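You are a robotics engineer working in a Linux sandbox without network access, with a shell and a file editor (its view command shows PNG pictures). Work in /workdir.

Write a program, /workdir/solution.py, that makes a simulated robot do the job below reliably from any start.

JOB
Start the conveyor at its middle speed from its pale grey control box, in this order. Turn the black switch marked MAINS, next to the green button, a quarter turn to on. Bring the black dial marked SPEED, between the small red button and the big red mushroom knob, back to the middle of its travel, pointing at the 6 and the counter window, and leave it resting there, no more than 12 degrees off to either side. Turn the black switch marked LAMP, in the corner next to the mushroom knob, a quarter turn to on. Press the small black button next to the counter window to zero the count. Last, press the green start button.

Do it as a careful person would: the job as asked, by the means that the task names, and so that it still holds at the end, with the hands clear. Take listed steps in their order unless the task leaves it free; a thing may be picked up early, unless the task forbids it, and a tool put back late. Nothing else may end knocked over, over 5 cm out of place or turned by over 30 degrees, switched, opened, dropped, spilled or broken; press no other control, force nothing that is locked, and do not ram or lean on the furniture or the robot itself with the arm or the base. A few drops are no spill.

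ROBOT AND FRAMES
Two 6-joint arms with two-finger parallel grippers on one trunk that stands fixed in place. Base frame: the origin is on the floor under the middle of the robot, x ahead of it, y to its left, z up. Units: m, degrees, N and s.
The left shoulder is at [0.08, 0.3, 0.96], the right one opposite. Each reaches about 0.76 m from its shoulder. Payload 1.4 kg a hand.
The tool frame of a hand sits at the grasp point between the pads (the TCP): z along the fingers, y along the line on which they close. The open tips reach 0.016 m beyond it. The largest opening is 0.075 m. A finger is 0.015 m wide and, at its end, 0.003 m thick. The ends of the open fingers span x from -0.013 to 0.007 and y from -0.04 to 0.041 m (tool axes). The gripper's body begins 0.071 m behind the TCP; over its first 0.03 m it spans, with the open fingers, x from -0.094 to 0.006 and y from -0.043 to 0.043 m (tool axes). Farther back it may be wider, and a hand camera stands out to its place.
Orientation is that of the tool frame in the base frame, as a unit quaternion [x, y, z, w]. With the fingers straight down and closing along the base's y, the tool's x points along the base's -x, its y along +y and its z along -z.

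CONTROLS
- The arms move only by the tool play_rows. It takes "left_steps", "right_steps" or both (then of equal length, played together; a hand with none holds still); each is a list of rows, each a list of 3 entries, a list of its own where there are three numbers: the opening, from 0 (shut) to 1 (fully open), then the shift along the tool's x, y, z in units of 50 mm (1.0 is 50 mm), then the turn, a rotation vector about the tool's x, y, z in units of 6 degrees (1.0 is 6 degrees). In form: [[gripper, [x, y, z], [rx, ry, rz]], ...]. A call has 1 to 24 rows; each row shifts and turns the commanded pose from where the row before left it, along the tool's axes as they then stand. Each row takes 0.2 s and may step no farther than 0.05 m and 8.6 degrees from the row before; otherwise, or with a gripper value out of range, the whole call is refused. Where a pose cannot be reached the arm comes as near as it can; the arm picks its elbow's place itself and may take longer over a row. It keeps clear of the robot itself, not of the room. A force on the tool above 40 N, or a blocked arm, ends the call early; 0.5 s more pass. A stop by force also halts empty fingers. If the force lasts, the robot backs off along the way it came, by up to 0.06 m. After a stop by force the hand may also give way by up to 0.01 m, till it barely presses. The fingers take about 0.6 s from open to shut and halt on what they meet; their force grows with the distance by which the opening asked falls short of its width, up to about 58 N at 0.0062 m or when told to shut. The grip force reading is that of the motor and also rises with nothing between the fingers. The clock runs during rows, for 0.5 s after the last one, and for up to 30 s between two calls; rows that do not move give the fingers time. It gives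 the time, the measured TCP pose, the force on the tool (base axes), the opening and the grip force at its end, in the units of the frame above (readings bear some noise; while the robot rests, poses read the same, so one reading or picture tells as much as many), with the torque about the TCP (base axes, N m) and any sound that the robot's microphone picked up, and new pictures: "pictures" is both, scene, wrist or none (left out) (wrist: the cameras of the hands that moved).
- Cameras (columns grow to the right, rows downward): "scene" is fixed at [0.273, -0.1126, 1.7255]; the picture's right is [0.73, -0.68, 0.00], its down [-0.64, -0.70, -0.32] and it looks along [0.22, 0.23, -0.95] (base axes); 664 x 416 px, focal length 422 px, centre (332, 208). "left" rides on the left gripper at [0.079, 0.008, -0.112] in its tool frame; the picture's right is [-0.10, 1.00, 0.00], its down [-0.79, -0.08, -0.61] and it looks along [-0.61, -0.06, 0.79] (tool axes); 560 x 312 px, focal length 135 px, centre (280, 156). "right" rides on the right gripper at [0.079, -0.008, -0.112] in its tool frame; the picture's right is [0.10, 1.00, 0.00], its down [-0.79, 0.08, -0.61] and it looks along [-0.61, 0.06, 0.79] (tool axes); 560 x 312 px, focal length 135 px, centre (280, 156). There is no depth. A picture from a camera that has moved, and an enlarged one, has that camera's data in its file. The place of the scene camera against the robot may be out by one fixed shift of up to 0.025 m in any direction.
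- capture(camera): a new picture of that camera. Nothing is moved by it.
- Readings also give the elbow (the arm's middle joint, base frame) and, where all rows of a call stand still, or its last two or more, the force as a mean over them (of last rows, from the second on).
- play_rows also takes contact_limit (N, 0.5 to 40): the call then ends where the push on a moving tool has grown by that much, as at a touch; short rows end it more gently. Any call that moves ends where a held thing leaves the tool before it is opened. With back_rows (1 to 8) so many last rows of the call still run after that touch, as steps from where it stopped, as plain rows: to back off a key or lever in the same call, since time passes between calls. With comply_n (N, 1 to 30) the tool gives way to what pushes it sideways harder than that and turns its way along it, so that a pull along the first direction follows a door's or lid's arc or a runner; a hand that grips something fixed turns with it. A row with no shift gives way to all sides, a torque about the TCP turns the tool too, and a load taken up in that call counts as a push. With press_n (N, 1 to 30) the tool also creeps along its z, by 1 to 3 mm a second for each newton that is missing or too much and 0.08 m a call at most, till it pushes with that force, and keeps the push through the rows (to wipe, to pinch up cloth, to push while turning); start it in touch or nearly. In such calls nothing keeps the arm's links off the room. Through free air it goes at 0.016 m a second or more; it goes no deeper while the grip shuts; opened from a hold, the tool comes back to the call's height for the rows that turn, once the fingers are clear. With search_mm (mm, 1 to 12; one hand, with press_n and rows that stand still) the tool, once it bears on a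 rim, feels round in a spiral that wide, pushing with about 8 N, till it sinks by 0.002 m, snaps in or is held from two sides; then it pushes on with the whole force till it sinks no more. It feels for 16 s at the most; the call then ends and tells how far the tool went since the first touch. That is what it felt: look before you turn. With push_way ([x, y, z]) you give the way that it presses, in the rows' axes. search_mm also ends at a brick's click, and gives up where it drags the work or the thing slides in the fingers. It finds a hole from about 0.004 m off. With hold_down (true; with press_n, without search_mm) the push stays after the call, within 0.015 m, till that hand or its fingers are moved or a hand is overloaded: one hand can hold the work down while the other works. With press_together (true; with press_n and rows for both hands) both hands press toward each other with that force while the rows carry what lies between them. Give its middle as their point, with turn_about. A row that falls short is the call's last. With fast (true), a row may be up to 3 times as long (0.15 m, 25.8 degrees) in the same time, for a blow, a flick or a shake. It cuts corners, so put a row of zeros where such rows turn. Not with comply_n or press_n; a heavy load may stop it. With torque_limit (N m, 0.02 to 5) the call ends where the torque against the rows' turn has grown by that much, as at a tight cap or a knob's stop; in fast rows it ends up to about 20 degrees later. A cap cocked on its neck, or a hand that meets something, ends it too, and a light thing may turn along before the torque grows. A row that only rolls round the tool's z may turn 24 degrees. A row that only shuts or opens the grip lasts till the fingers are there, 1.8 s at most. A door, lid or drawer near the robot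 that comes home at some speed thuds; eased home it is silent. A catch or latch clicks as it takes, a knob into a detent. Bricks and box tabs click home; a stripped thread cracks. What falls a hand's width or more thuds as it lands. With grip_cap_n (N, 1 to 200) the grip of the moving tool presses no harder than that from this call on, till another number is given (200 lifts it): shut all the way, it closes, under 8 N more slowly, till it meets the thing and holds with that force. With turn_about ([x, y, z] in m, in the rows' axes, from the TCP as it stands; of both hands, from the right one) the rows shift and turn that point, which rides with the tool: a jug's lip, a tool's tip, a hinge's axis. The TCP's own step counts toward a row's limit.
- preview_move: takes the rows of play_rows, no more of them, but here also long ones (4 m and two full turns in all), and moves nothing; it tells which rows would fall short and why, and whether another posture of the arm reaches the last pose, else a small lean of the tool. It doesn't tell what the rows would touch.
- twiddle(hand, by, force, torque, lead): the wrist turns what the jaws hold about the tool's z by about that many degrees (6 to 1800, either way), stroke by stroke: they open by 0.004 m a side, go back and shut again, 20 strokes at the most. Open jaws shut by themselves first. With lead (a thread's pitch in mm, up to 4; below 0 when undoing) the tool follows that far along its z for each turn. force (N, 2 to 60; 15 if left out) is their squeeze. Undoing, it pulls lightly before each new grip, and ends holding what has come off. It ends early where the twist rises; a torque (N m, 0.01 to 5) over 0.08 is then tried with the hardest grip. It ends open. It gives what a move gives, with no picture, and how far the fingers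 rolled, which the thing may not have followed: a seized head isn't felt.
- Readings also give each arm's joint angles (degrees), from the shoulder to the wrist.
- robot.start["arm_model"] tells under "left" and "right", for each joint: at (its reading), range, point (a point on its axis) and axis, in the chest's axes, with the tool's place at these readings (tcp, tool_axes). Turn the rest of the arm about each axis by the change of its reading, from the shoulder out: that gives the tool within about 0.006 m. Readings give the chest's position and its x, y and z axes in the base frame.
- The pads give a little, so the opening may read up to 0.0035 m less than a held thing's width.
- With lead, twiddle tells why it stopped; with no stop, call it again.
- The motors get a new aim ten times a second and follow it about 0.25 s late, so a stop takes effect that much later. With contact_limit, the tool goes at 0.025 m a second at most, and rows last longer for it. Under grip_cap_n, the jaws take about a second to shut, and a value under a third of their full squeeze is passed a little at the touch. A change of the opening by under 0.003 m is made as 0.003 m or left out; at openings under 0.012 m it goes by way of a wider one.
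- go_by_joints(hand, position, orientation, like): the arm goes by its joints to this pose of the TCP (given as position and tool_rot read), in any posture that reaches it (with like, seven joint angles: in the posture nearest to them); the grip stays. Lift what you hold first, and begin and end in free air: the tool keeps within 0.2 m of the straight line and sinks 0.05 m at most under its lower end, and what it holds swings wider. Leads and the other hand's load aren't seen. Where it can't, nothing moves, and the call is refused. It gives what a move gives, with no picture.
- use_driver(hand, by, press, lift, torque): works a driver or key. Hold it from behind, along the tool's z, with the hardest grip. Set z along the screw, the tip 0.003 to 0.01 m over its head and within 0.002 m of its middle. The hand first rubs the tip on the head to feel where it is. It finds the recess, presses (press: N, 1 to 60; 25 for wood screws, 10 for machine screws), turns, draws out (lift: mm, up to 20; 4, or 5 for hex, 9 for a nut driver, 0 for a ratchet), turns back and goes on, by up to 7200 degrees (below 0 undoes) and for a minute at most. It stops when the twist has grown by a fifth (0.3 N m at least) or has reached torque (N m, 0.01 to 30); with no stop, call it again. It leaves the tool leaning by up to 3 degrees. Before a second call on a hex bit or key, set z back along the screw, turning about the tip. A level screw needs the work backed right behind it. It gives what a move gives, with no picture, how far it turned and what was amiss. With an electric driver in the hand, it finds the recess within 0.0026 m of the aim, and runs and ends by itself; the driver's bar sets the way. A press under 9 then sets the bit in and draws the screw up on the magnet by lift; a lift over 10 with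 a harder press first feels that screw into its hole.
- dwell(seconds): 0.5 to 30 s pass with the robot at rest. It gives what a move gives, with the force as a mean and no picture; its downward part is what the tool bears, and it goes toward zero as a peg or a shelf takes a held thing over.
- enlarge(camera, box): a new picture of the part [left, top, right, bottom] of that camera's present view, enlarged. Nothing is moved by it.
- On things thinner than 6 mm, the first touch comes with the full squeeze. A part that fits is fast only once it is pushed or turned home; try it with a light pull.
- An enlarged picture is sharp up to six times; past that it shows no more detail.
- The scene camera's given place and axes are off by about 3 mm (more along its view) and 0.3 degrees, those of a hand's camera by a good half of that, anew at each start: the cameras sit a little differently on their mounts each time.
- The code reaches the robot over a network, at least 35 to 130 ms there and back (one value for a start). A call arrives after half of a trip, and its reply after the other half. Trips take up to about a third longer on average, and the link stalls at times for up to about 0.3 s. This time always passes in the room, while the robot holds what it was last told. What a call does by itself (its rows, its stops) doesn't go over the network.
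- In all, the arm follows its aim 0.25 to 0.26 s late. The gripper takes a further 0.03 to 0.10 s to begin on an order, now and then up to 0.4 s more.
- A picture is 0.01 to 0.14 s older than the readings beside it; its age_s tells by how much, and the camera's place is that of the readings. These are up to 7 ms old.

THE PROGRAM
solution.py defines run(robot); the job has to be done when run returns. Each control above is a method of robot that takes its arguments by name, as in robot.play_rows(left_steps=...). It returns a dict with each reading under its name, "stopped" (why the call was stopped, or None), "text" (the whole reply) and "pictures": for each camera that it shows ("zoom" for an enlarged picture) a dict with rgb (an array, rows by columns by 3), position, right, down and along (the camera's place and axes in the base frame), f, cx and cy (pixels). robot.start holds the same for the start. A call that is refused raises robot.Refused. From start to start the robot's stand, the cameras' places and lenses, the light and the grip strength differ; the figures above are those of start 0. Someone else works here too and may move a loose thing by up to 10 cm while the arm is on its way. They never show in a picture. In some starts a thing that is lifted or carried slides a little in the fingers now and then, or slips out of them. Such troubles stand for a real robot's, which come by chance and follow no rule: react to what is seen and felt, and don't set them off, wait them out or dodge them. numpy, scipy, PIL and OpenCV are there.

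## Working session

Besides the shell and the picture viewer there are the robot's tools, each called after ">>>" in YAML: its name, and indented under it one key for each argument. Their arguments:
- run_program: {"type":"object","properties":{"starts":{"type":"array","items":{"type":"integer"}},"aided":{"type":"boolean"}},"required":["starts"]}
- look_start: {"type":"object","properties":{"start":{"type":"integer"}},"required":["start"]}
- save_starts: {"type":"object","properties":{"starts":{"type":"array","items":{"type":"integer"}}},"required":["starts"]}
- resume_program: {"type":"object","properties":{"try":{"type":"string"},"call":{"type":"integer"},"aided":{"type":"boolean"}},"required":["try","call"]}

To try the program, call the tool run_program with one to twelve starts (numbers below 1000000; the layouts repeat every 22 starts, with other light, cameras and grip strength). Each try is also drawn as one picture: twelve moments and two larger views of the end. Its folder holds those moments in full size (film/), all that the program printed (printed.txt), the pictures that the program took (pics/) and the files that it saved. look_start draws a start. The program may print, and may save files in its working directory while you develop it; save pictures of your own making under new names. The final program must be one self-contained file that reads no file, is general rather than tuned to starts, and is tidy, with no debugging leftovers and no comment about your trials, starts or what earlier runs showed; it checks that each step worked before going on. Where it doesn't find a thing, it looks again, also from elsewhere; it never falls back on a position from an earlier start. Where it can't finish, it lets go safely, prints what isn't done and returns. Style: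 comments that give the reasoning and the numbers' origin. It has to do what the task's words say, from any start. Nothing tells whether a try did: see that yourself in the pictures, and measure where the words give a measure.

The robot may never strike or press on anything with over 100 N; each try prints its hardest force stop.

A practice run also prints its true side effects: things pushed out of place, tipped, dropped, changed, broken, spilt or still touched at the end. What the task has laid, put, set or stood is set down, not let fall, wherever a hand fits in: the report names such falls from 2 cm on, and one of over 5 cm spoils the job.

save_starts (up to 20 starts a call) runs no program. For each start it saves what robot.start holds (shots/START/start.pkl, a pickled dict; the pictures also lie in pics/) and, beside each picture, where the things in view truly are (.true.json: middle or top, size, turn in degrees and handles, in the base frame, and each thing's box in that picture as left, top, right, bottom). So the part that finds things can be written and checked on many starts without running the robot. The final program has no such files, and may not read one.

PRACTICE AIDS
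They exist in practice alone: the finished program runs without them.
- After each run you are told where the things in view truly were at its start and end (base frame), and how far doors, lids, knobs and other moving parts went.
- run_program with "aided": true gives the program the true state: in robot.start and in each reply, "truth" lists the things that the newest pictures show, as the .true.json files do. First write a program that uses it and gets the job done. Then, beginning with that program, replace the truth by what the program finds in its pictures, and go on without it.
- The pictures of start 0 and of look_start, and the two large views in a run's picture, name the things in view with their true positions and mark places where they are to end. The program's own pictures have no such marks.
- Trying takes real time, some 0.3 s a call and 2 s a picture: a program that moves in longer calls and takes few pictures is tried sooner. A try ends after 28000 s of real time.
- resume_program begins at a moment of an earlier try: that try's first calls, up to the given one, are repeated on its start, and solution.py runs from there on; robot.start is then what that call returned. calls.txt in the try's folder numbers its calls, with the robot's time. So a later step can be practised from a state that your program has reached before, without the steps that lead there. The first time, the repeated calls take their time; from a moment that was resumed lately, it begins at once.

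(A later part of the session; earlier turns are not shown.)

```bash
cd /workdir; ls runs/003_start1 runs/003_start1/*/; cat runs/003_start1/printed.txt | cut -c1-600 | head -60; cat runs/003_start1/calls.txt | cut -c1-200
```

```text
runs/003_start1:
calls.txt
film
film.png
pics
printed.txt
solution.py

runs/003_start1/film/:
00_0s.png
01_0s.png
02_2s.png
03_2s.png
04_2s.png
05_2s.png
06_4s.png
07_4s.png
08_4s.png
09_4s.png
10_4s.png
11_4s.png

runs/003_start1/pics/:
000_left.json
000_left.png
000_right.json
000_right.png
000_scene.json
000_scene.png
001_zoom.json
001_zoom.png
002_zoom.json
002_zoom.png
003_zoom.json
003_zoom.png
004_zoom.json
004_zoom.png
005_zoom.json
005_zoom.png
006_left.json
006_left.png
006_scene.json
006_scene.png
007_zoom.json
007_zoom.png
008_left.json
008_left.png
008_scene.json
008_scene.png
009_zoom.json
009_zoom.png
[{'name': 'mains switch', 'centre': [0.562, -0.027, 0.805], 'handles': [[0.562, -0.027, 0.812]], 'moves': 'turns', 'axis': [0.0, 0.0, -1.0], 'pivot': [0.562, -0.027, 0.795], 'now': 0.0, 'shut_open': [0.0, 90.0]}, {'name': 'speed dial', 'centre': [0.562, 0.135, 0.805], 'handles': [[0.562, 0.135, 0.812]], 'moves': 'turns', 'axis': [0.0, 0.0, -1.0], 'pivot': [0.562, 0.135, 0.795], 'now': 90.0, 'shut_open': [-110.0, 110.0]}, {'name': 'lamp switch', 'centre': [0.496, 0.215, 0.805], 'handles': [[0.496, 0.215, 0.812]], 'moves': 'turns', 'axis': [0.0, 0.0, -1.0], 'pivot': [0.496, 0.215, 0.795], 'now':
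{'position': array([0.3945, 0.0683, 1.7299]), 'right': array([0.    , 0.9997, 0.0233]), 'down': array([ 9.996e-01, -7.000e-04,  2.870e-02]), 'along': array([ 0.0288,  0.0233, -0.9993]), 'f': 3396.2, 'cx': 765.8, 'cy': -303.1, 'age_s': 0.014, 'rgb': (416, 664, 3)}
5.94 times; it has an f, cx and cy of its own
{'position': array([0.3945, 0.0683, 1.7299]), 'right': array([0.    , 0.9997, 0.0233]), 'down': array([ 9.996e-01, -7.000e-04,  2.870e-02]), 'along': array([ 0.0288,  0.0233, -0.9993]), 'f': 3396.2, 'cx': 171.5, 'cy': -303.1, 'age_s': 0.044, 'rgb': (416, 664, 3)}
5.94 times; it has an f, cx and cy of its own
{'position': array([0.3945, 0.0683, 1.7299]), 'right': array([0.    , 0.9997, 0.0233]), 'down': array([ 9.996e-01, -7.000e-04,  2.870e-02]), 'along': array([ 0.0288,  0.0233, -0.9993]), 'f': 3396.2, 'cx': -119.7, 'cy': -59.4, 'age_s': 0.03, 'rgb': (416, 664, 3)}
5.94 times; it has an f, cx and cy of its own
{'position': array([0.3945, 0.0683, 1.7299]), 'right': array([0.    , 0.9997, 0.0233]), 'down': array([ 9.996e-01, -7.000e-04,  2.870e-02]), 'along': array([ 0.0288,  0.0233, -0.9993]), 'f': 1581.1, 'cx': 348.6, 'cy': 11.6, 'age_s': 0.026, 'rgb': (416, 664, 3)}
{'position': array([0.3164, 0.3106, 1.0052]), 'right': array([ 0.0992,  0.9951, -0.0073]), 'down': array([ 0.7952, -0.0748,  0.6017]), 'along': array([ 0.5983, -0.0654, -0.7986]), 'f': 263.4, 'cx': 280.0, 'cy': 109.2, 'age_s': 0.033, 'rgb': (312, 560, 3)}
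time: 2.5
left_position: [0.4773, 0.2186, 0.9438]
left_tool_rot: [0.003, 1.0, -0.005, 0.001]
left_ft_force: [4.0, 1.4, 2.7]
left_ft_torque: [-0.03, 0.05, -0.06]
left_gripper_width: 0.0749
left_finger_force: 0.1
left_joint angles: [9.8, 49.6, 0.0, 41.9, 88.3, 89.4, 9.6]
left_elbow: [0.278, 0.2619, 1.131]
left hand out of reach, approached as far as the arm can: row 6 (row 6: joint 4 at its end (1 is at the shoulder); short by 0.025 m and 0.0 degrees)
right_position: [0.3983, -0.2971, 0.8847]
right_tool_rot: [-0.004, 1.0, 0.004, 0.004]
right_ft_force: [0.5, 0.4, -0.4]
right_ft_torque: [0.02, -0.01, 0.01]
right_gripper_width: 0.0749
right_finger_force: 0.0
right_joint angles: [0.3, 26.6, 0.0, 93.4, 59.5, 89.6, -0.2]
right_elbow: [0.198, -0.299, 1.196]
left joints allow a turn about the tool's z of: [130.0, -110.0]
chest position: [-0.0001, -0.0, 0.9599]
chest axes: [[1.0, -0.0001, 0.0], [0.0001, 1.0, 0.0], [0.0, 0.0, 1.0]]
{'stopped': None, 'time': 2.5, 'left_position': [0.4773, 0.2186, 0.9438], 'left_tool_rot': [0.003, 1.0, -0.005, 0.001], 'left_ft_force': [4.0, 1.4, 2.7], 'left_ft_torque': [-0.03, 0.05, -0.06], 'left_gripper_width': 0.0749, 'left_finger_force': 0.1, 'left_joint angles': [9.8, 49.6, 0.0, 41.9, 88.3, 89.4, 9.6], 'left_elbow': [0.278, 0.2619, 1.131], 'left hand out of reach, approached as far as the arm can': 'row 6 (row 6: joint 4 at its end (1 is at the shoulder); short by 0.025 m and 0.0 degrees)', 'right_position': [0.3983, -0.2971, 0.8847], 'right_tool_rot': [-0.004, 1.0, 0.004, 0.004], 'rig
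time: 3.8
left_position: [0.4753, 0.219, 0.9401]
left_tool_rot: [0.002, 1.0, -0.004, -0.005]
left_ft_force: [-1.0, 0.1, 0.4]
left_mean force: [2.71, -0.49, 1.14]
left_ft_torque: [0.0, 0.01, -0.02]
left_gripper_width: 0.0
left_finger_force: 35.8
left_joint angles: [9.8, 49.7, 0.0, 43.0, 87.9, 89.4, 9.6]
left_elbow: [0.278, 0.2619, 1.131]
right_position: [0.3983, -0.2971, 0.8847]
right_tool_rot: [-0.004, 1.0, 0.004, 0.004]
right_ft_force: [-0.3, 0.3, 0.0]
right_mean force: [-0.02, 0.19, 0.17]
right_ft_torque: [0.0, -0.02, 0.02]
right_gripper_width: 0.0749
right_finger_force: 0.2
right_joint angles: [0.3, 26.6, 0.0, 93.4, 59.5, 89.6, -0.2]
right_elbow: [0.198, -0.299, 1.196]
left joints allow a turn about the tool's z of: [130.0, -110.0]
chest position: [-0.0001, -0.0, 0.9599]
chest axes: [[1.0, 0.0, 0.0], [0.0, 1.0, 0.0], [0.0, 0.0, 1.0]]
1 0.1 s enlarge
2 0.2 s enlarge
3 0.3 s enlarge
4 0.5 s enlarge
5 0.6 s enlarge
6 2.5 s play_rows
7 2.6 s enlarge
8 3.8 s play_rows
9 4.0 s enlarge
```

View /workdir/runs/003_start1/film.png

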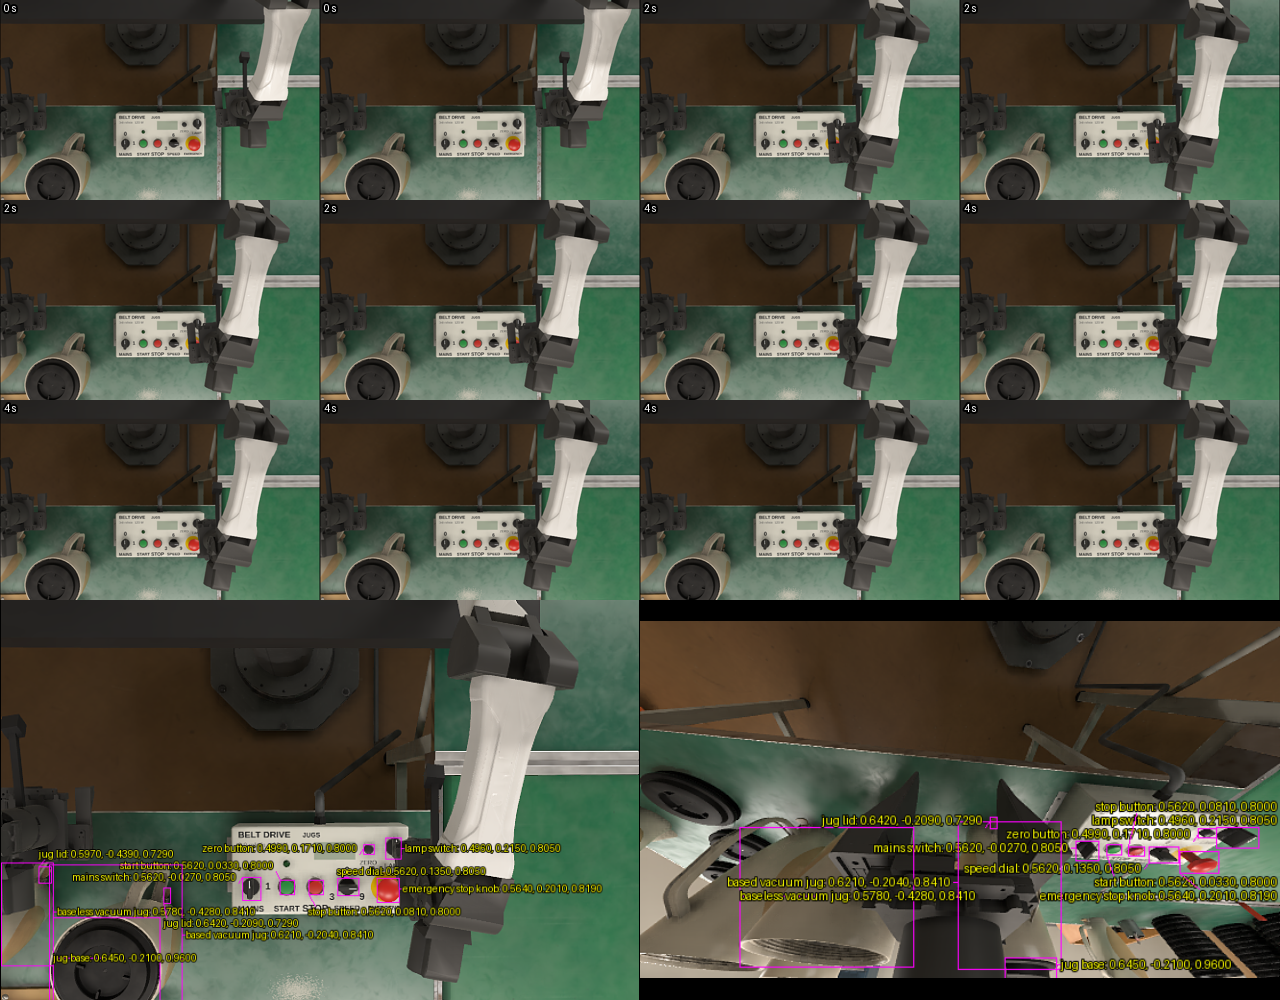

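```bash
cd /workdir; cat > dev/tile.py <<'E'
import sys,numpy as np,cv2
from PIL import Image
out,cols=sys.argv[1],int(sys.argv[2])
ims=[np.array(Image.open(f).convert('RGB')) for f in sys.argv[3:]]
H=max(i.shape[0] for i in ims);W=max(i.shape[1] for i in ims)
rows=(len(ims)+cols-1)//cols
o=np.zeros((rows*H,cols*W,3),np.uint8)
for k,(i,f) in enumerate(zip(ims,sys.argv[3:])):
    i=i.copy(); cv2.putText(i,'/'.join(f.split('/')[-3::2]),(3,14),0,0.45,(255,255,0),1)
    o[k//cols*H:k//cols*H+i.shape[0],k%cols*W:k%cols*W+i.shape[1]]=i
Image.fromarray(o).save(out)
E
P=runs/003_start1/pics; python3 dev/tile.py view/a.png 2 $P/001_zoom.png $P/002_zoom.png $P/003_zoom.png $P/004_zoom.png;python3 dev/tile.py view/b.png 2 $P/005_zoom.png $P/006_left.png $P/007_zoom.png $P/008_left.png $P/009_zoom.png
```

```text
(no output)
```

View /workdir/view/a.png

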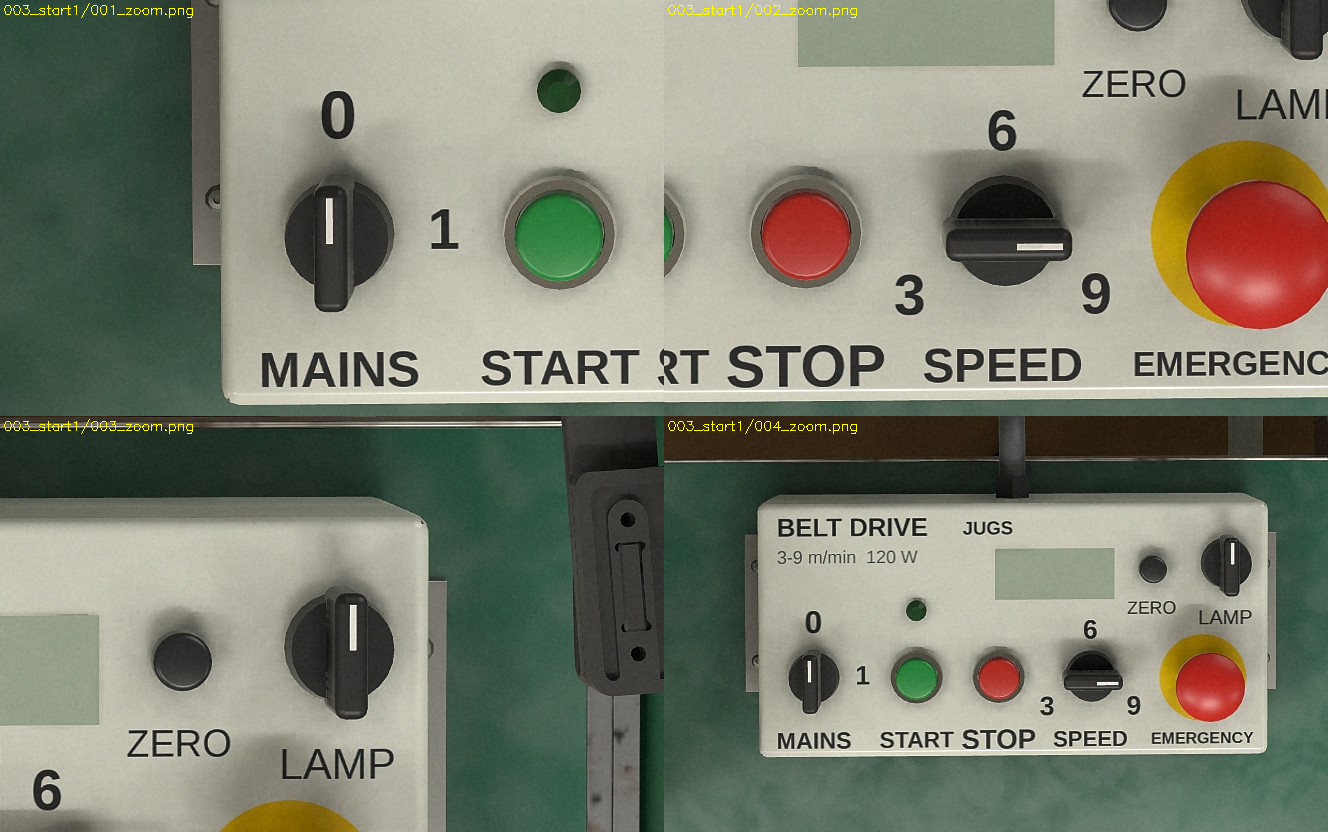

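View /workdir/view/b.png

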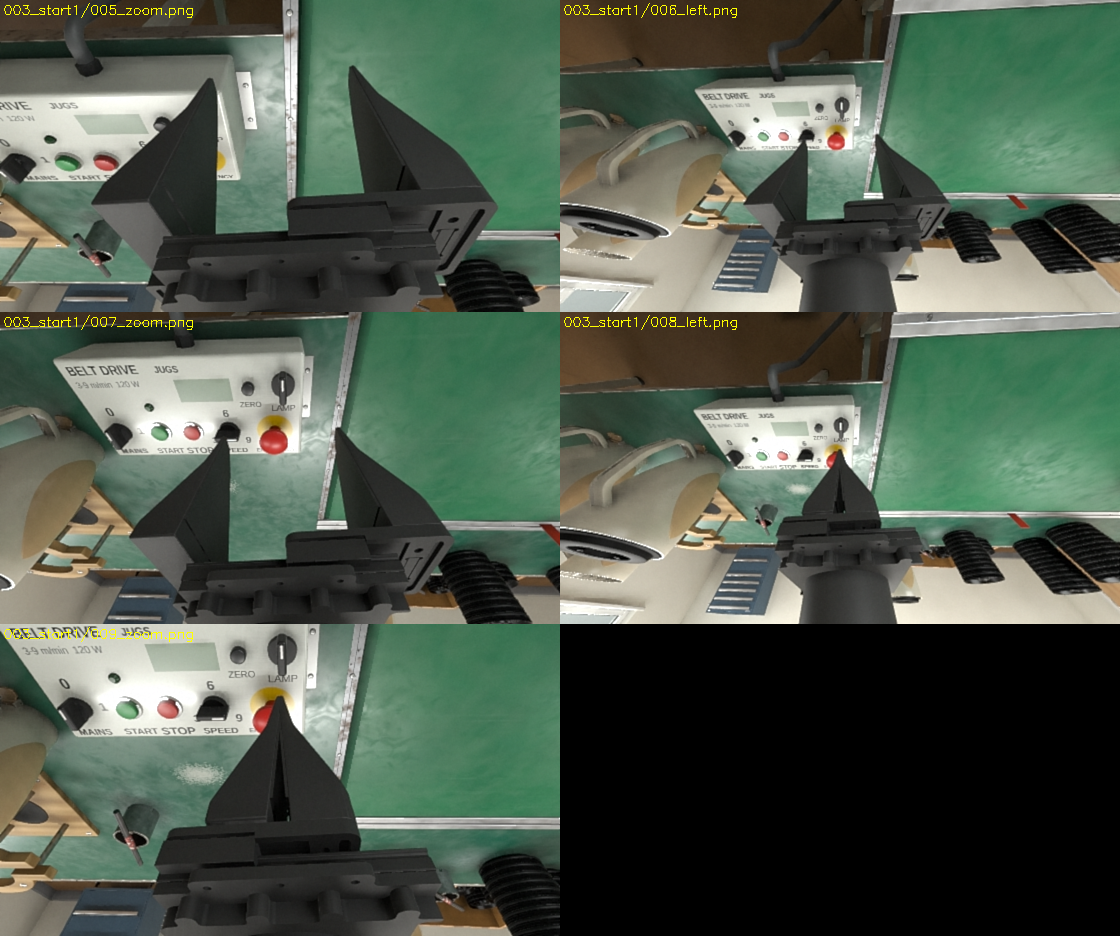

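```bash
cd /workdir; cat > dev/kin.py <<'E'
import pickle,numpy as np
from scipy.spatial.transform import Rotation as Rot
from scipy.optimize import minimize, least_squares
class Arm:
    def __init__(s,start,side):
        m=start['arm_model'][side]
        s.idx=[i for i in range(7) if np.linalg.norm(m['axis'][i])>0.5]
        s.at=np.array(m['at'])[s.idx]; s.rng=np.array(m['range'])[s.idx]
        c=np.array(start['chest position'])
        s.pt=np.array(m['point'])[s.idx]+c; s.ax=np.array(m['axis'])[s.idx]
        s.ax/=np.linalg.norm(s.ax,axis=1)[:,None]
        s.p=np.array(m['tcp'])+c; s.R=Rot.from_matrix(np.array(m['tool_axes']).T).as_matrix()
    def fk(s,q,pts=False):
        R=np.eye(3);t=np.zeros(3);P=[]
        for i in range(6):
            P.append(R@s.pt[i]+t)
            r=Rot.from_rotvec(s.ax[i]*np.radians(q[i]-s.at[i])).as_matrix()
            t=t+R@(s.pt[i]-r@s.pt[i]); R=R@r
        if pts: return R@s.p+t,R@s.R,P
        return R@s.p+t,R@s.R
if __name__=='__main__':
    st=pickle.load(open('shots/1/start.pkl','rb'))
    A=Arm(st,'left')
    p,R=A.fk([9.8,49.6,41.9,88.3,89.4,9.6]);print(p,Rot.from_matrix(R).as_quat())
    for q3 in (2,10,14,20,30): 
        p,R,P=A.fk([0,50,q3,0,90,0],True); print(q3,np.linalg.norm(P[3]-P[1]))
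    for side in ('left','right'):
      A=Arm(st,side)
      for name,X in [('mainsA',[.612,-.027]),('mainsB',[.612,.023]),('mainsC',[.562,-.027]),('dial',[.612,.135]),('lamp',[.546,.215]),('start',[.612,.033])]:
        if side=='right' and name in('dial','lamp'): continue
        out=[]
        for q6 in (-110,-90,-60,-45,-30,0,30,45,60,90,110):
            def tip(x): 
                p,R=A.fk(list(x)+[q6]); return p+R[:,2]*.016,R
            b=[tuple(r) for r in A.rng[:5]]; b[2]=(25,175); b[3]=(-85,85)
            r=minimize(lambda x:100*(1+tip(x)[1][2,2]),[25,65,35,50,90],method='SLSQP',bounds=b,constraints=dict(type='eq',fun=lambda x:(tip(x)[0]-np.array(X+[.805]))*100))
            R=tip(r.x)[1]
            out.append('%d:%.0f(y%.0f)'%(q6,np.degrees(np.arccos(-R[2,2])),np.degrees(np.arctan2(-R[0,1],R[1,1]))))
        print(side,name,' '.join(out))
E
python3 dev/kin.py
```

```text
[0.47713712 0.21870625 0.94419489] [ 1.76442364e-03  9.99982940e-01 -5.49957508e-03  8.72014706e-04]
2 0.5135587899817172
10 0.5159955458713577
14 0.5162719780301237
20 0.5155079758887265
30 0.5110991446204207
left mainsA -110:23(y-146) -90:26(y-125) -60:31(y-90) -45:33(y-73) -30:34(y-58) 0:36(y-31) 30:34(y-3) 45:33(y12) 60:31(y29) 90:26(y63) 110:23(y85)
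left mainsB -110:17(y-141) -90:20(y-121) -60:25(y-88) -45:27(y-71) -30:29(y-55) 0:30(y-27) 30:29(y2) 45:27(y18) 60:25(y34) 90:20(y68) 110:17(y88)
left mainsC -110:13(y-148) -90:16(y-127) -60:21(y-95) -45:23(y-79) -30:25(y-63) 0:26(y-33) 30:25(y-3) 45:23(y12) 60:21(y29) 90:16(y61) 110:13(y82)
left dial -110:8(y-131) -90:11(y-111) -60:16(y-80) -45:18(y-63) -30:20(y-47) 0:21(y-17) 30:20(y14) 45:18(y30) 60:16(y46) 90:11(y78) 110:8(y98)
left lamp -110:0(y-125) -90:0(y-105) -60:0(y-74) -45:0(y-59) -30:2(y-42) 0:3(y-10) 30:2(y23) 45:0(y39) 60:0(y55) 90:0(y85) 110:0(y105)
left start -110:16(y-141) -90:19(y-120) -60:24(y-87) -45:26(y-71) -30:28(y-55) 0:29(y-26) 30:28(y3) 45:26(y19) 60:24(y35) 90:19(y68) 110:16(y89)
right mainsA -110:17(y141) -90:20(y121) -60:25(y87) -45:27(y71) -30:29(y55) 0:30(y26) 30:29(y-3) 45:27(y-18) 60:25(y-35) 90:20(y-68) 110:17(y-88)
right mainsB -110:22(y146) -90:25(y124) -60:30(y90) -45:32(y73) -30:34(y58) 0:35(y30) 30:34(y3) 45:32(y-13) 60:30(y-29) 90:25(y-64) 110:22(y-85)
right mainsC -110:7(y143) -90:10(y123) -60:15(y92) -45:17(y75) -30:19(y59) 0:20(y29) 30:19(y-2) 45:17(y-18) 60:15(y-35) 90:10(y-66) 110:7(y-86)
right start -110:23(y146) -90:27(y125) -60:32(y90) -45:34(y74) -30:35(y58) 0:36(y31) 30:35(y4) 45:34(y-12) 60:32(y-28) 90:27(y-63) 110:23(y-84)
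```

```bash
cd /workdir; cat > solution.py <<'E'
import numpy as np, pickle
from scipy.spatial.transform import Rotation as Rot
def proj(p,X):
    d=np.array(X)-p['position']
    z=d@p['along']
    return p['cx']+p['f']*(d@p['right'])/z, p['cy']+p['f']*(d@p['down'])/z
DOWN=np.diag([-1.,1,-1])
def orient(yaw,tilt,az):
    a=np.radians(az)
    lean=Rot.from_rotvec(np.radians(tilt)*np.array([np.sin(a),-np.cos(a),0]))
    return lean.as_matrix()@Rot.from_euler('z',yaw,degrees=True).as_matrix()@DOWN
LOG=[]
def run(robot):
    T={t['name']:t for t in robot.start['truth']}
    p=robot.start['pictures']['scene']
    for n in ['start button','speed dial']:
        u,v=proj(p,np.array(T[n]['centre'])+[-.03,0.02 if n[1]=='p' else 0,0])
        r=robot.enlarge(camera='scene',box=[int(max(0,u-83)),int(max(0,v-52)),int(min(664,u+83)),int(min(416,v+52))])
        LOG.append(('scene',r))
    S={'p':np.array(robot.start['left_position']),'R':Rot.from_quat(robot.start['left_tool_rot']).as_matrix()}
    def show(tag,r):
        Rm=Rot.from_quat(r['left_tool_rot']).as_matrix()
        print(tag,'t',r['time'],'err mm',np.round((np.array(r['left_position'])-S['p'])*1000,1),'deg',np.round(np.degrees(Rot.from_matrix(Rm@S['R'].T).as_rotvec()),1),'q',r['left_joint angles'],'F',r['left_ft_force'],r['left_ft_torque'],'w',r['left_gripper_width'],r['stopped'],[ (k,v) for k,v in r.items() if 'reach' in k])
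    def go(tag,tip,R,g,step=.02):
        p1=np.array(tip)-R[:,2]*.016
        rv=Rot.from_matrix(S['R'].T@R).as_rotvec()
        n=int(max(1,np.ceil(np.linalg.norm(p1-S['p'])/step),np.ceil(np.degrees(np.linalg.norm(rv))/6)))
        rows=[]
        for i in range(n):
            Ri=S['R']@Rot.from_rotvec(rv*i/n).as_matrix()
            rows.append([g,list(Ri.T@(p1-S['p'])/n/.05),list(np.degrees(rv)/n/6)])
        for i in range(0,n,24): r=robot.play_rows(left_steps=rows[i:i+24])
        S['p'],S['R']=p1,R
        show(tag,r); return r
    def look(tag):
        r=robot.enlarge(camera='left',box=[140,60,420,216]); LOG.append((tag,r))
    def az(X): return np.degrees(np.arctan2(X[1]-.3,X[0]-.06))
    for i in range(3): show('still',robot.play_rows(left_steps=[[1,[0,0,0],[0,0,0]]]))
    M=np.array(T['mains switch']['pivot']); D=np.array(T['speed dial']['pivot']); L=np.array(T['lamp switch']['pivot'])
    go('over',M+[-.04,.14,.12],orient(-15,22,-15),1); look('over')
    go('m50',M+[0,0,.07],orient(0,44,az(M)),.35); look('m50')
    for i in range(3): show('still',robot.play_rows(left_steps=[[.35,[0,0,0],[0,0,0]]]))
    go('m30',M+[0,0,.045],orient(0,41,az(M)),.35); look('m30')
    for i in range(5): go('dx',M+[-.001*(i+1),0,.045],orient(0,41,az(M)),.35)
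    for i in range(5): go('dy',M+[-.005,.001*(i+1),.045],orient(0,41,az(M)),.35)
    for i in range(5): go('dz',M+[-.005,.005,.045+.001*(i+1)],orient(0,41,az(M)),.35)
    look('m30b')
    go('m45',M+[0,0,.045],orient(-45,41,az(M)),.35); look('m45')
    go('m90',M+[0,0,.045],orient(-90,36,az(M)),.35); look('m90')
    go('up',M+[0,0.05,.08],orient(-90,36,az(M)),.35)
    go('d90',D+[0,0,.055],orient(-90,22,az(D)),.35); look('d90')
    go('d0',D+[0,0,.055],orient(0,28,az(D)),.35); look('d0')
    go('up',D+[-.03,0.02,.08],orient(0,28,az(D)),.35)
    go('l0',L+[0,0,.055],orient(0,12,az(L)),.35); look('l0')
    go('l90',L+[0,0,.055],orient(-90,8,az(L)),.35); look('l90')
    go('shut',L+[0,0,.055],orient(-90,8,az(L)),0); robot.dwell(seconds=1); look('shut')
    LOG.append(('shutzoom',robot.enlarge(camera='left',box=[233,130,327,182])))
    print(LOG[-1][1].keys())
    pickle.dump(LOG,open('log.pkl','wb'))
E
```

```text
(no output)
```

>>> run_program:
  starts: [2]
  aided: true

```text
start 2: the program ran to its end; ended at 47 s after 48 calls; force stops 0; side effects: none; picture: runs/004_start2/film.png
truly, at the start (base frame, m): mains switch middle [0.612, -0.027, 0.805], turned to 0.0 degrees (shut 0.0, open 90.0); speed dial middle [0.612, 0.135, 0.805], turned to 90.0 degrees (shut -110.0, open 110.0); lamp switch middle [0.546, 0.215, 0.805], turned to 0.0 degrees (shut 0.0, open 90.0); zero button middle [0.549, 0.171, 0.8], slid to -0.0 (shut 0.0, open 0.004); start button middle [0.612, 0.033, 0.8], slid to -0.0 (shut 0.0, open 0.004); emergency stop knob middle [0.614, 0.201, 0.819], slid to 0.0 (shut 0.0, open 0.008); baseless vacuum jug middle [0.628, -0.428, 0.841], turned 150.0 degrees; based vacuum jug middle [0.671, -0.204, 0.841], turned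 165.0 degrees; stop button middle [0.612, 0.081, 0.8], slid to -0.0 (shut 0.0, open 0.004); jug base middle [0.695, -0.21, 0.96], turned 165.0 degrees; jug lid middle [0.647, -0.439, 0.729], turned to 0.0 degrees (shut 0.0, open 70.0); jug lid middle [0.692, -0.209, 0.729], turned to 0.0 degrees (shut 0.0, open 70.0)
truly, at the end (base frame, m): mains switch middle [0.612, -0.027, 0.805], turned to 0.0 degrees (shut 0.0, open 90.0); speed dial middle [0.612, 0.135, 0.805], turned to 90.0 degrees (shut -110.0, open 110.0); lamp switch middle [0.546, 0.215, 0.805], turned to 0.0 degrees (shut 0.0, open 90.0); zero button middle [0.549, 0.171, 0.8], slid to -0.0 (shut 0.0, open 0.004); start button middle [0.612, 0.033, 0.8], slid to -0.0 (shut 0.0, open 0.004); emergency stop knob middle [0.614, 0.201, 0.819], slid to 0.0 (shut 0.0, open 0.008); stop button middle [0.612, 0.081, 0.8], slid to -0.0 (shut 0.0, open 0.004); baseless vacuum jug middle [0.628, -0.428, 0.841], turned 150.0 degrees; based vacuum jug middle [0.671, -0.204, 0.841], turned 165.0 degrees; jug base middle [0.695, -0.21, 0.96], turned 165.0 degrees; jug lid middle [0.647, -0.439, 0.729], turned to 0.0 degrees (shut 0.0, open 70.0); jug lid middle [0.692, -0.209, 0.729], turned to 0.0 degrees (shut 0.0, open 70.0)
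truly, parts that move: mains switch turns from 0 (shut) to 90 (open) degrees: 0 at the start, 0 to 0 on the way, 0 at the end; speed dial turns from -110 (shut) to 110 (open) degrees: 90 at the start, 90 to 90 on the way, 90 at the end; lamp switch turns from 0 (shut) to 90 (open) degrees: 0 at the start, 0 to 0 on the way, 0 at the end; zero button slides from 0 (shut) to 4 (open) mm: -0 at the start, -0 to -0 on the way, -0 at the end; start button slides from 0 (shut) to 4 (open) mm: -0 at the start, -0 to -0 on the way, -0 at the end; emergency stop knob slides from 0 (shut) to 8 (open) mm: 0 at the start, 0 to 0 on the way, 0 at the end; stop button slides from 0 (shut) to 4 (open) mm: -0 at the start, -0 to -0 on the way, -0 at the end; jug lid turns from 0 (shut) to 70 (open) degrees: 0 at the start, 0 to 0 on the way, 0 at the end
 52.7, 27.0, 88.3, 28.8] F [6.1, -3.5, 0.0] [0.03, 0.06, 0.0] w 0.0262 None []
dy t 20.6 err mm [-1.2  0.  -8.3] deg [0.3 0.7 0.1] q [28.1, 60.0, 0.0, 53.0, 26.9, 88.3, 28.8] F [11.9, -6.4, -1.6] [0.08, 0.09, 0.01] w 0.0262 None []
dz t 21.4 err mm [-0.9  1.2 -9.6] deg [0.3 0.8 0.1] q [28.0, 60.0, 0.0, 53.1, 26.8, 88.3, 28.8] F [4.1, -1.7, -1.1] [0.0, -0.02, -0.01] w 0.0262 None []
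dz t 22.3 err mm [-0.5  1.5 -9.5] deg [0.3 0.7 0.1] q [28.0, 59.8, 0.0, 53.1, 26.8, 88.3, 28.8] F [-1.8, 0.9, -0.2] [-0.05, -0.05, 0.01] w 0.0262 None []
dz t 23.1 err mm [ -0.6   1.1 -10.2] deg [0.3 0.7 0.1] q [28.0, 59.8, 0.0, 53.1, 26.9, 88.3, 28.8] F [1.2, 0.3, -1.2] [-0.04, -0.02, 0.01] w 0.0262 None []
dz t 23.9 err mm [ -0.7   1.3 -11.2] deg [0.2 0.7 0.2] q [28.0, 59.8, 0.0, 53.1, 26.9, 88.3, 28.8] F [0.3, -0.5, -1.1] [-0.02, -0.04, 0.03] w 0.0262 None []
dz t 24.8 err mm [ -0.7   0.9 -11. ] deg [0.3 0.6 0.1] q [28.0, 59.7, 0.0, 53.1, 26.9, 88.3, 28.8] F [4.3, -1.9, -1.5] [0.0, -0.03, 0.0] w 0.0262 None []
m45 t 27.1 err mm [2.2 1.6 6.7] deg [-0.7 -0.4  0.5] q [31.4, 61.9, 0.0, 45.8, 30.7, 90.5, -13.2] F [-5.5, 3.8, 1.1] [-0.05, -0.01, 0.03] w 0.0262 None []
m90 t 29.6 err mm [3.1 0.  6.5] deg [-0.6 -0.6  0.3] q [34.4, 64.3, 0.0, 41.5, 37.4, 92.3, -56.0] F [7.3, -5.2, 0.7] [-0.01, 0.1, 0.04] w 0.0262 None []
up t 31.2 err mm [-0.6 -1.5 -7.2] deg [0.6 0.3 0.2] q [30.4, 54.5, 0.0, 54.9, 35.2, 90.2, -59.6] F [-1.5, 0.3, -0.2] [-0.03, -0.01, 0.06] w 0.0262 None []
d90 t 33.0 err mm [-1.1 -1.3  3.6] deg [-0.7 -0.5  0.2] q [21.3, 55.9, 0.0, 50.8, 50.7, 91.4, -68.6] F [-0.9, -1.3, -0.3] [-0.04, -0.03, 0.02] w 0.0262 None []
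d0 t 37.2 err mm [-1.6 -0.7 -7.3] deg [ 0.3  0.7 -0.5] q [15.4, 57.5, 0.0, 49.0, 46.2, 89.3, 15.1] F [13.8, -4.5, 0.4] [0.04, 0.08, -0.01] w 0.0262 None []
up t 38.5 err mm [-0.5 -1.6 -6.2] deg [0.2 0.6 0.1] q [14.2, 46.2, 0.0, 63.7, 42.7, 89.1, 14.5] F [3.2, -1.8, -1.5] [0.04, 0.0, 0.08] w 0.0262 None []
l0 t 40.0 err mm [ 0.6 -2.6  3.6] deg [-0.3 -0.4 -0.1] q [9.3, 52.5, 0.0, 52.9, 62.1, 89.6, 9.1] F [-13.0, 1.5, -2.4] [-0.03, -0.05, 0.03] w 0.0262 None []
l90 t 43.9 err mm [-0.9  1.5 -5.5] deg [0.1 0.6 0.4] q [14.9, 48.9, 0.0, 62.5, 61.2, 90.7, -74.7] F [7.1, -2.1, 0.4] [-0.02, 0.08, 0.04] w 0.0262 None []
shut t 45.1 err mm [-1.3  1.6 -5.9] deg [0.1 0.6 0.2] q [14.9, 48.8, 0.0, 63.0, 60.9, 90.7, -74.8] F [6.4, -1.5, -0.5] [-0.04, 0.02, 0.04] w 0.0 None []
dict_keys(['stopped', 'text', '5.96 times; it has an f, cx and cy of its own', 'truth', 'pictures'])
```

```bash
cd /workdir; head -24 runs/004_start2/printed.txt | cut -c1-200; ls runs/004_start2 runs/004_start2/pics | grep -v json; P=runs/004_start2/pics; python3 dev/tile.py view/b.png 3 $(ls $P/*zoom.png | tail -n +3)
```

```text
still t 1.1 err mm [0.  0.1 0. ] deg [-0.  -0.1 -0. ] q [0.0, 26.8, 0.0, 93.2, 60.1, 90.3, -0.2] F [-0.2, 0.2, -0.3] [0.0, 0.0, 0.01] w 0.075 None []
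still t 1.9 err mm [0.  0.1 0. ] deg [-0.  -0.1 -0. ] q [0.0, 26.8, 0.0, 93.2, 60.1, 90.3, -0.2] F [-0.9, 0.7, 0.4] [-0.02, 0.02, 0.0] w 0.075 None []
still t 2.8 err mm [0.  0.1 0. ] deg [-0.  -0.1 -0. ] q [0.0, 26.8, 0.0, 93.2, 60.1, 90.3, -0.2] F [-0.5, 0.1, 0.8] [0.01, 0.03, 0.0] w 0.075 None []
over t 6.0 err mm [-1.2  2.2 -0.9] deg [0.1 0.7 0.1] q [20.1, 62.4, 0.0, 21.3, 75.1, 91.9, 5.0] F [1.0, -0.9, 0.4] [-0.01, 0.02, 0.06] w 0.075 None []
m50 t 8.4 err mm [ 2.7  1.3 13.6] deg [-0.3 -1.2 -0.1] q [28.1, 55.4, 0.0, 53.7, 25.6, 88.4, 28.5] F [0.1, 1.2, 1.8] [0.01, 0.04, -0.05] w 0.0262 None []
still t 9.4 err mm [ 2.5  1.2 13.5] deg [-0.3 -1.2 -0.1] q [28.1, 55.4, 0.0, 53.7, 25.6, 88.3, 28.5] F [0.4, 1.2, 2.4] [0.03, 0.01, -0.03] w 0.0262 None []
still t 10.2 err mm [ 2.5  1.2 13.4] deg [-0.3 -1.2 -0.1] q [28.1, 55.4, 0.0, 53.7, 25.6, 88.3, 28.5] F [-0.1, 0.9, 3.1] [0.03, 0.01, -0.03] w 0.0262 None []
still t 11.0 err mm [ 2.4  1.1 13.3] deg [-0.3 -1.2 -0.1] q [28.1, 55.4, 0.0, 53.7, 25.6, 88.3, 28.5] F [0.0, 0.2, 1.8] [0.0, 0.03, -0.02] w 0.0262 None []
m30 t 12.1 err mm [-0.5  2.2  3.2] deg [-0.1 -0.2 -0.1] q [28.1, 60.4, 0.0, 50.1, 28.3, 88.3, 28.7] F [-12.7, 6.6, -0.4] [-0.04, -0.06, 0.0] w 0.0262 None []
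dx t 13.0 err mm [0.4 2.  3.5] deg [-0.2 -0.2 -0. ] q [28.1, 60.4, 0.0, 50.1, 28.2, 88.3, 28.7] F [-1.4, 1.2, 1.1] [0.06, 0.01, -0.04] w 0.0262 None []
dx t 13.8 err mm [1.5 1.5 3.6] deg [-0.2 -0.3  0. ] q [28.2, 60.3, 0.0, 50.3, 28.0, 88.4, 28.8] F [5.6, -2.6, 0.9] [0.03, 0.11, -0.01] w 0.0262 None []
dx t 14.7 err mm [1.7 1.7 1.7] deg [-0.2 -0.2 -0. ] q [28.2, 60.3, 0.0, 50.5, 27.9, 88.3, 28.8] F [2.5, -0.9, 1.5] [0.06, 0.01, -0.06] w 0.0262 None []
dx t 15.5 err mm [ 0.8  2.1 -1.3] deg [-0.  0. -0.] q [28.2, 60.2, 0.0, 51.3, 27.6, 88.4, 28.8] F [7.5, -2.5, -0.4] [0.0, -0.01, -0.05] w 0.0262 None []
dx t 16.3 err mm [ 0.8  2.6 -4.2] deg [ 0.1  0.4 -0.1] q [28.3, 60.2, 0.0, 51.8, 27.4, 88.4, 28.9] F [6.2, -3.3, -0.6] [0.04, 0.03, -0.06] w 0.0262 None []
dy t 17.2 err mm [ 0.8  1.8 -4.5] deg [ 0.1  0.4 -0.1] q [28.2, 60.2, 0.0, 51.8, 27.4, 88.3, 28.8] F [2.8, -1.9, 0.2] [0.02, -0.01, 0.0] w 0.0262 None []
dy t 18.0 err mm [ 0.3  1.3 -5.2] deg [ 0.1  0.4 -0.1] q [28.2, 60.2, 0.0, 52.0, 27.2, 88.3, 28.8] F [5.5, -3.2, -1.1] [0.03, 0.04, 0.0] w 0.0262 None []
dy t 18.9 err mm [-1.   1.8 -8.6] deg [ 0.3  0.8 -0. ] q [28.1, 60.1, 0.0, 52.7, 27.0, 88.3, 28.8] F [7.0, -3.1, -0.6] [0.05, 0.05, 0.03] w 0.0262 None []
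dy t 19.7 err mm [-1.   0.8 -8.7] deg [ 0.3  0.8 -0. ] q [28.1, 60.1, 0.0, 52.7, 27.0, 88.3, 28.8] F [6.1, -3.5, 0.0] [0.03, 0.06, 0.0] w 0.0262 None []
dy t 20.6 err mm [-1.2  0.  -8.3] deg [0.3 0.7 0.1] q [28.1, 60.0, 0.0, 53.0, 26.9, 88.3, 28.8] F [11.9, -6.4, -1.6] [0.08, 0.09, 0.01] w 0.0262 None []
dz t 21.4 err mm [-0.9  1.2 -9.6] deg [0.3 0.8 0.1] q [28.0, 60.0, 0.0, 53.1, 26.8, 88.3, 28.8] F [4.1, -1.7, -1.1] [0.0, -0.02, -0.01] w 0.0262 None []
dz t 22.3 err mm [-0.5  1.5 -9.5] deg [0.3 0.7 0.1] q [28.0, 59.8, 0.0, 53.1, 26.8, 88.3, 28.8] F [-1.8, 0.9, -0.2] [-0.05, -0.05, 0.01] w 0.0262 None []
dz t 23.1 err mm [ -0.6   1.1 -10.2] deg [0.3 0.7 0.1] q [28.0, 59.8, 0.0, 53.1, 26.9, 88.3, 28.8] F [1.2, 0.3, -1.2] [-0.04, -0.02, 0.01] w 0.0262 None []
dz t 23.9 err mm [ -0.7   1.3 -11.2] deg [0.2 0.7 0.2] q [28.0, 59.8, 0.0, 53.1, 26.9, 88.3, 28.8] F [0.3, -0.5, -1.1] [-0.02, -0.04, 0.03] w 0.0262 None []
dz t 24.8 err mm [ -0.7   0.9 -11. ] deg [0.3 0.6 0.1] q [28.0, 59.7, 0.0, 53.1, 26.9, 88.3, 28.8] F [4.3, -1.9, -1.5] [0.0, -0.03, 0.0] w 0.0262 None []
runs/004_start2:
calls.txt
film
film.png
log.pkl
pics
printed.txt
solution.py

runs/004_start2/pics:
000_left.png
000_right.png
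000_scene.png
001_zoom.png
002_zoom.png
008_zoom.png
010_zoom.png
016_zoom.png
034_zoom.png
036_zoom.png
039_zoom.png
042_zoom.png
045_zoom.png
048_zoom.png
051_zoom.png
054_zoom.png
055_zoom.png
```

View /workdir/view/b.png

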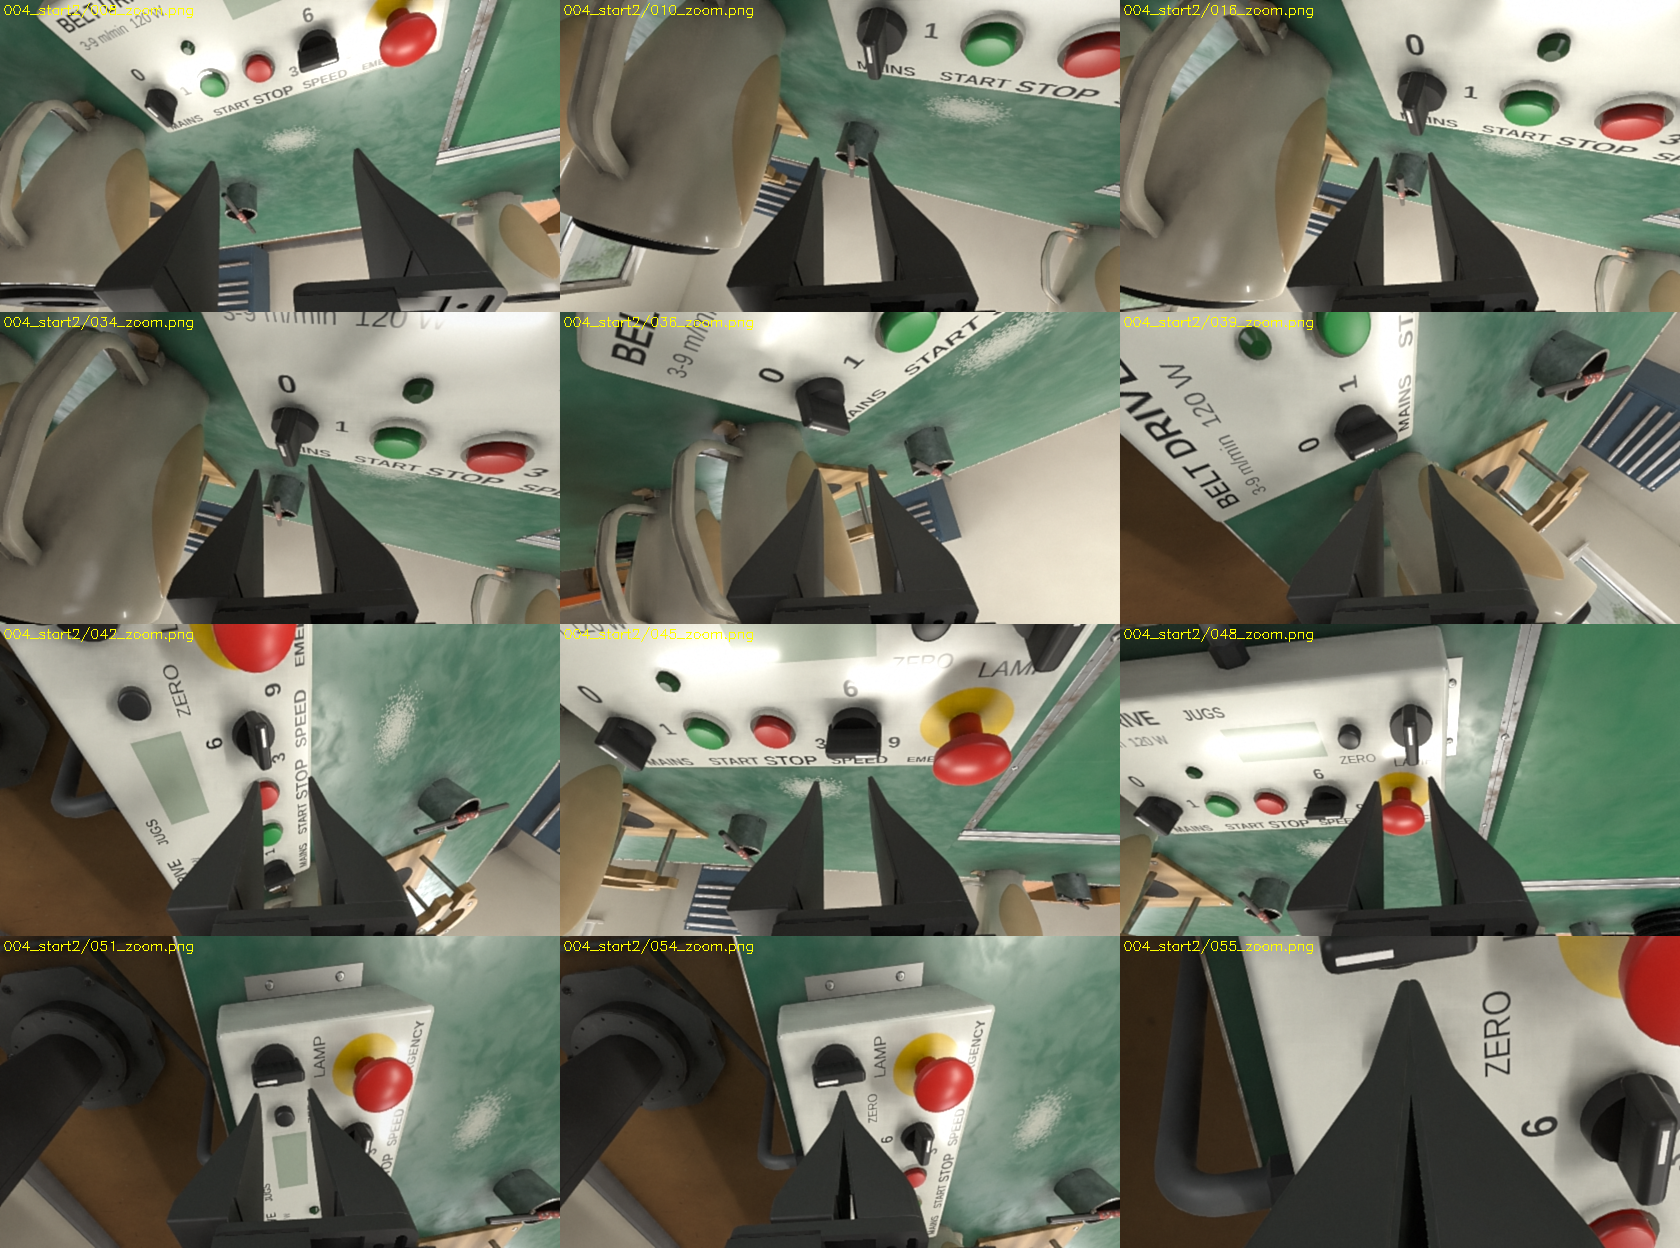

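```bash
cd /workdir; cat > dev/util.py <<'E'
import json,numpy as np,cv2
from PIL import Image
def load(f):
    p=json.load(open(f.replace('.png','.json')))
    for k in ('position','right','down','along'): p[k]=np.array(p[k])
    p['rgb']=np.array(Image.open(f).convert('RGB'))
    return p
def proj(p,X):
    d=np.asarray(X)-p['position']; z=d@p['along']
    return np.stack([p['cx']+p['f']*(d@p['right'])/z-.5, p['cy']+p['f']*(d@p['down'])/z-.5],-1)
def ortho(p,O,s=4,xr=(-110,55),yr=(-45,280),z=0):
    x=np.arange(xr[0]*s,xr[1]*s)/s/1000; y=np.arange(yr[0]*s,yr[1]*s)/s/1000
    X=np.stack(np.broadcast_arrays(x[:,None],y[None,:],z),-1)+O
    uv=proj(p,X).astype(np.float32)
    return cv2.remap(p['rgb'],uv[...,0],uv[...,1],cv2.INTER_CUBIC)
E
cat > dev/o1.py <<'E'
import sys; sys.path.insert(0,'dev')
from util import *
p=load('runs/003_start1/pics/004_zoom.png')
o=ortho(p,np.array([.562,-.027,.795]))
for (x,y) in [(0,0),(0,60),(0,108),(0,162),(1.5,228),(-66,242),(-63,198)]:
    cv2.drawMarker(o,(int((y+45)*4),int((x+110)*4)),(0,128,255),0,14,1)
Image.fromarray(o).save('view/a.png')
E
python3 dev/o1.py
```

```text
(no output)
```

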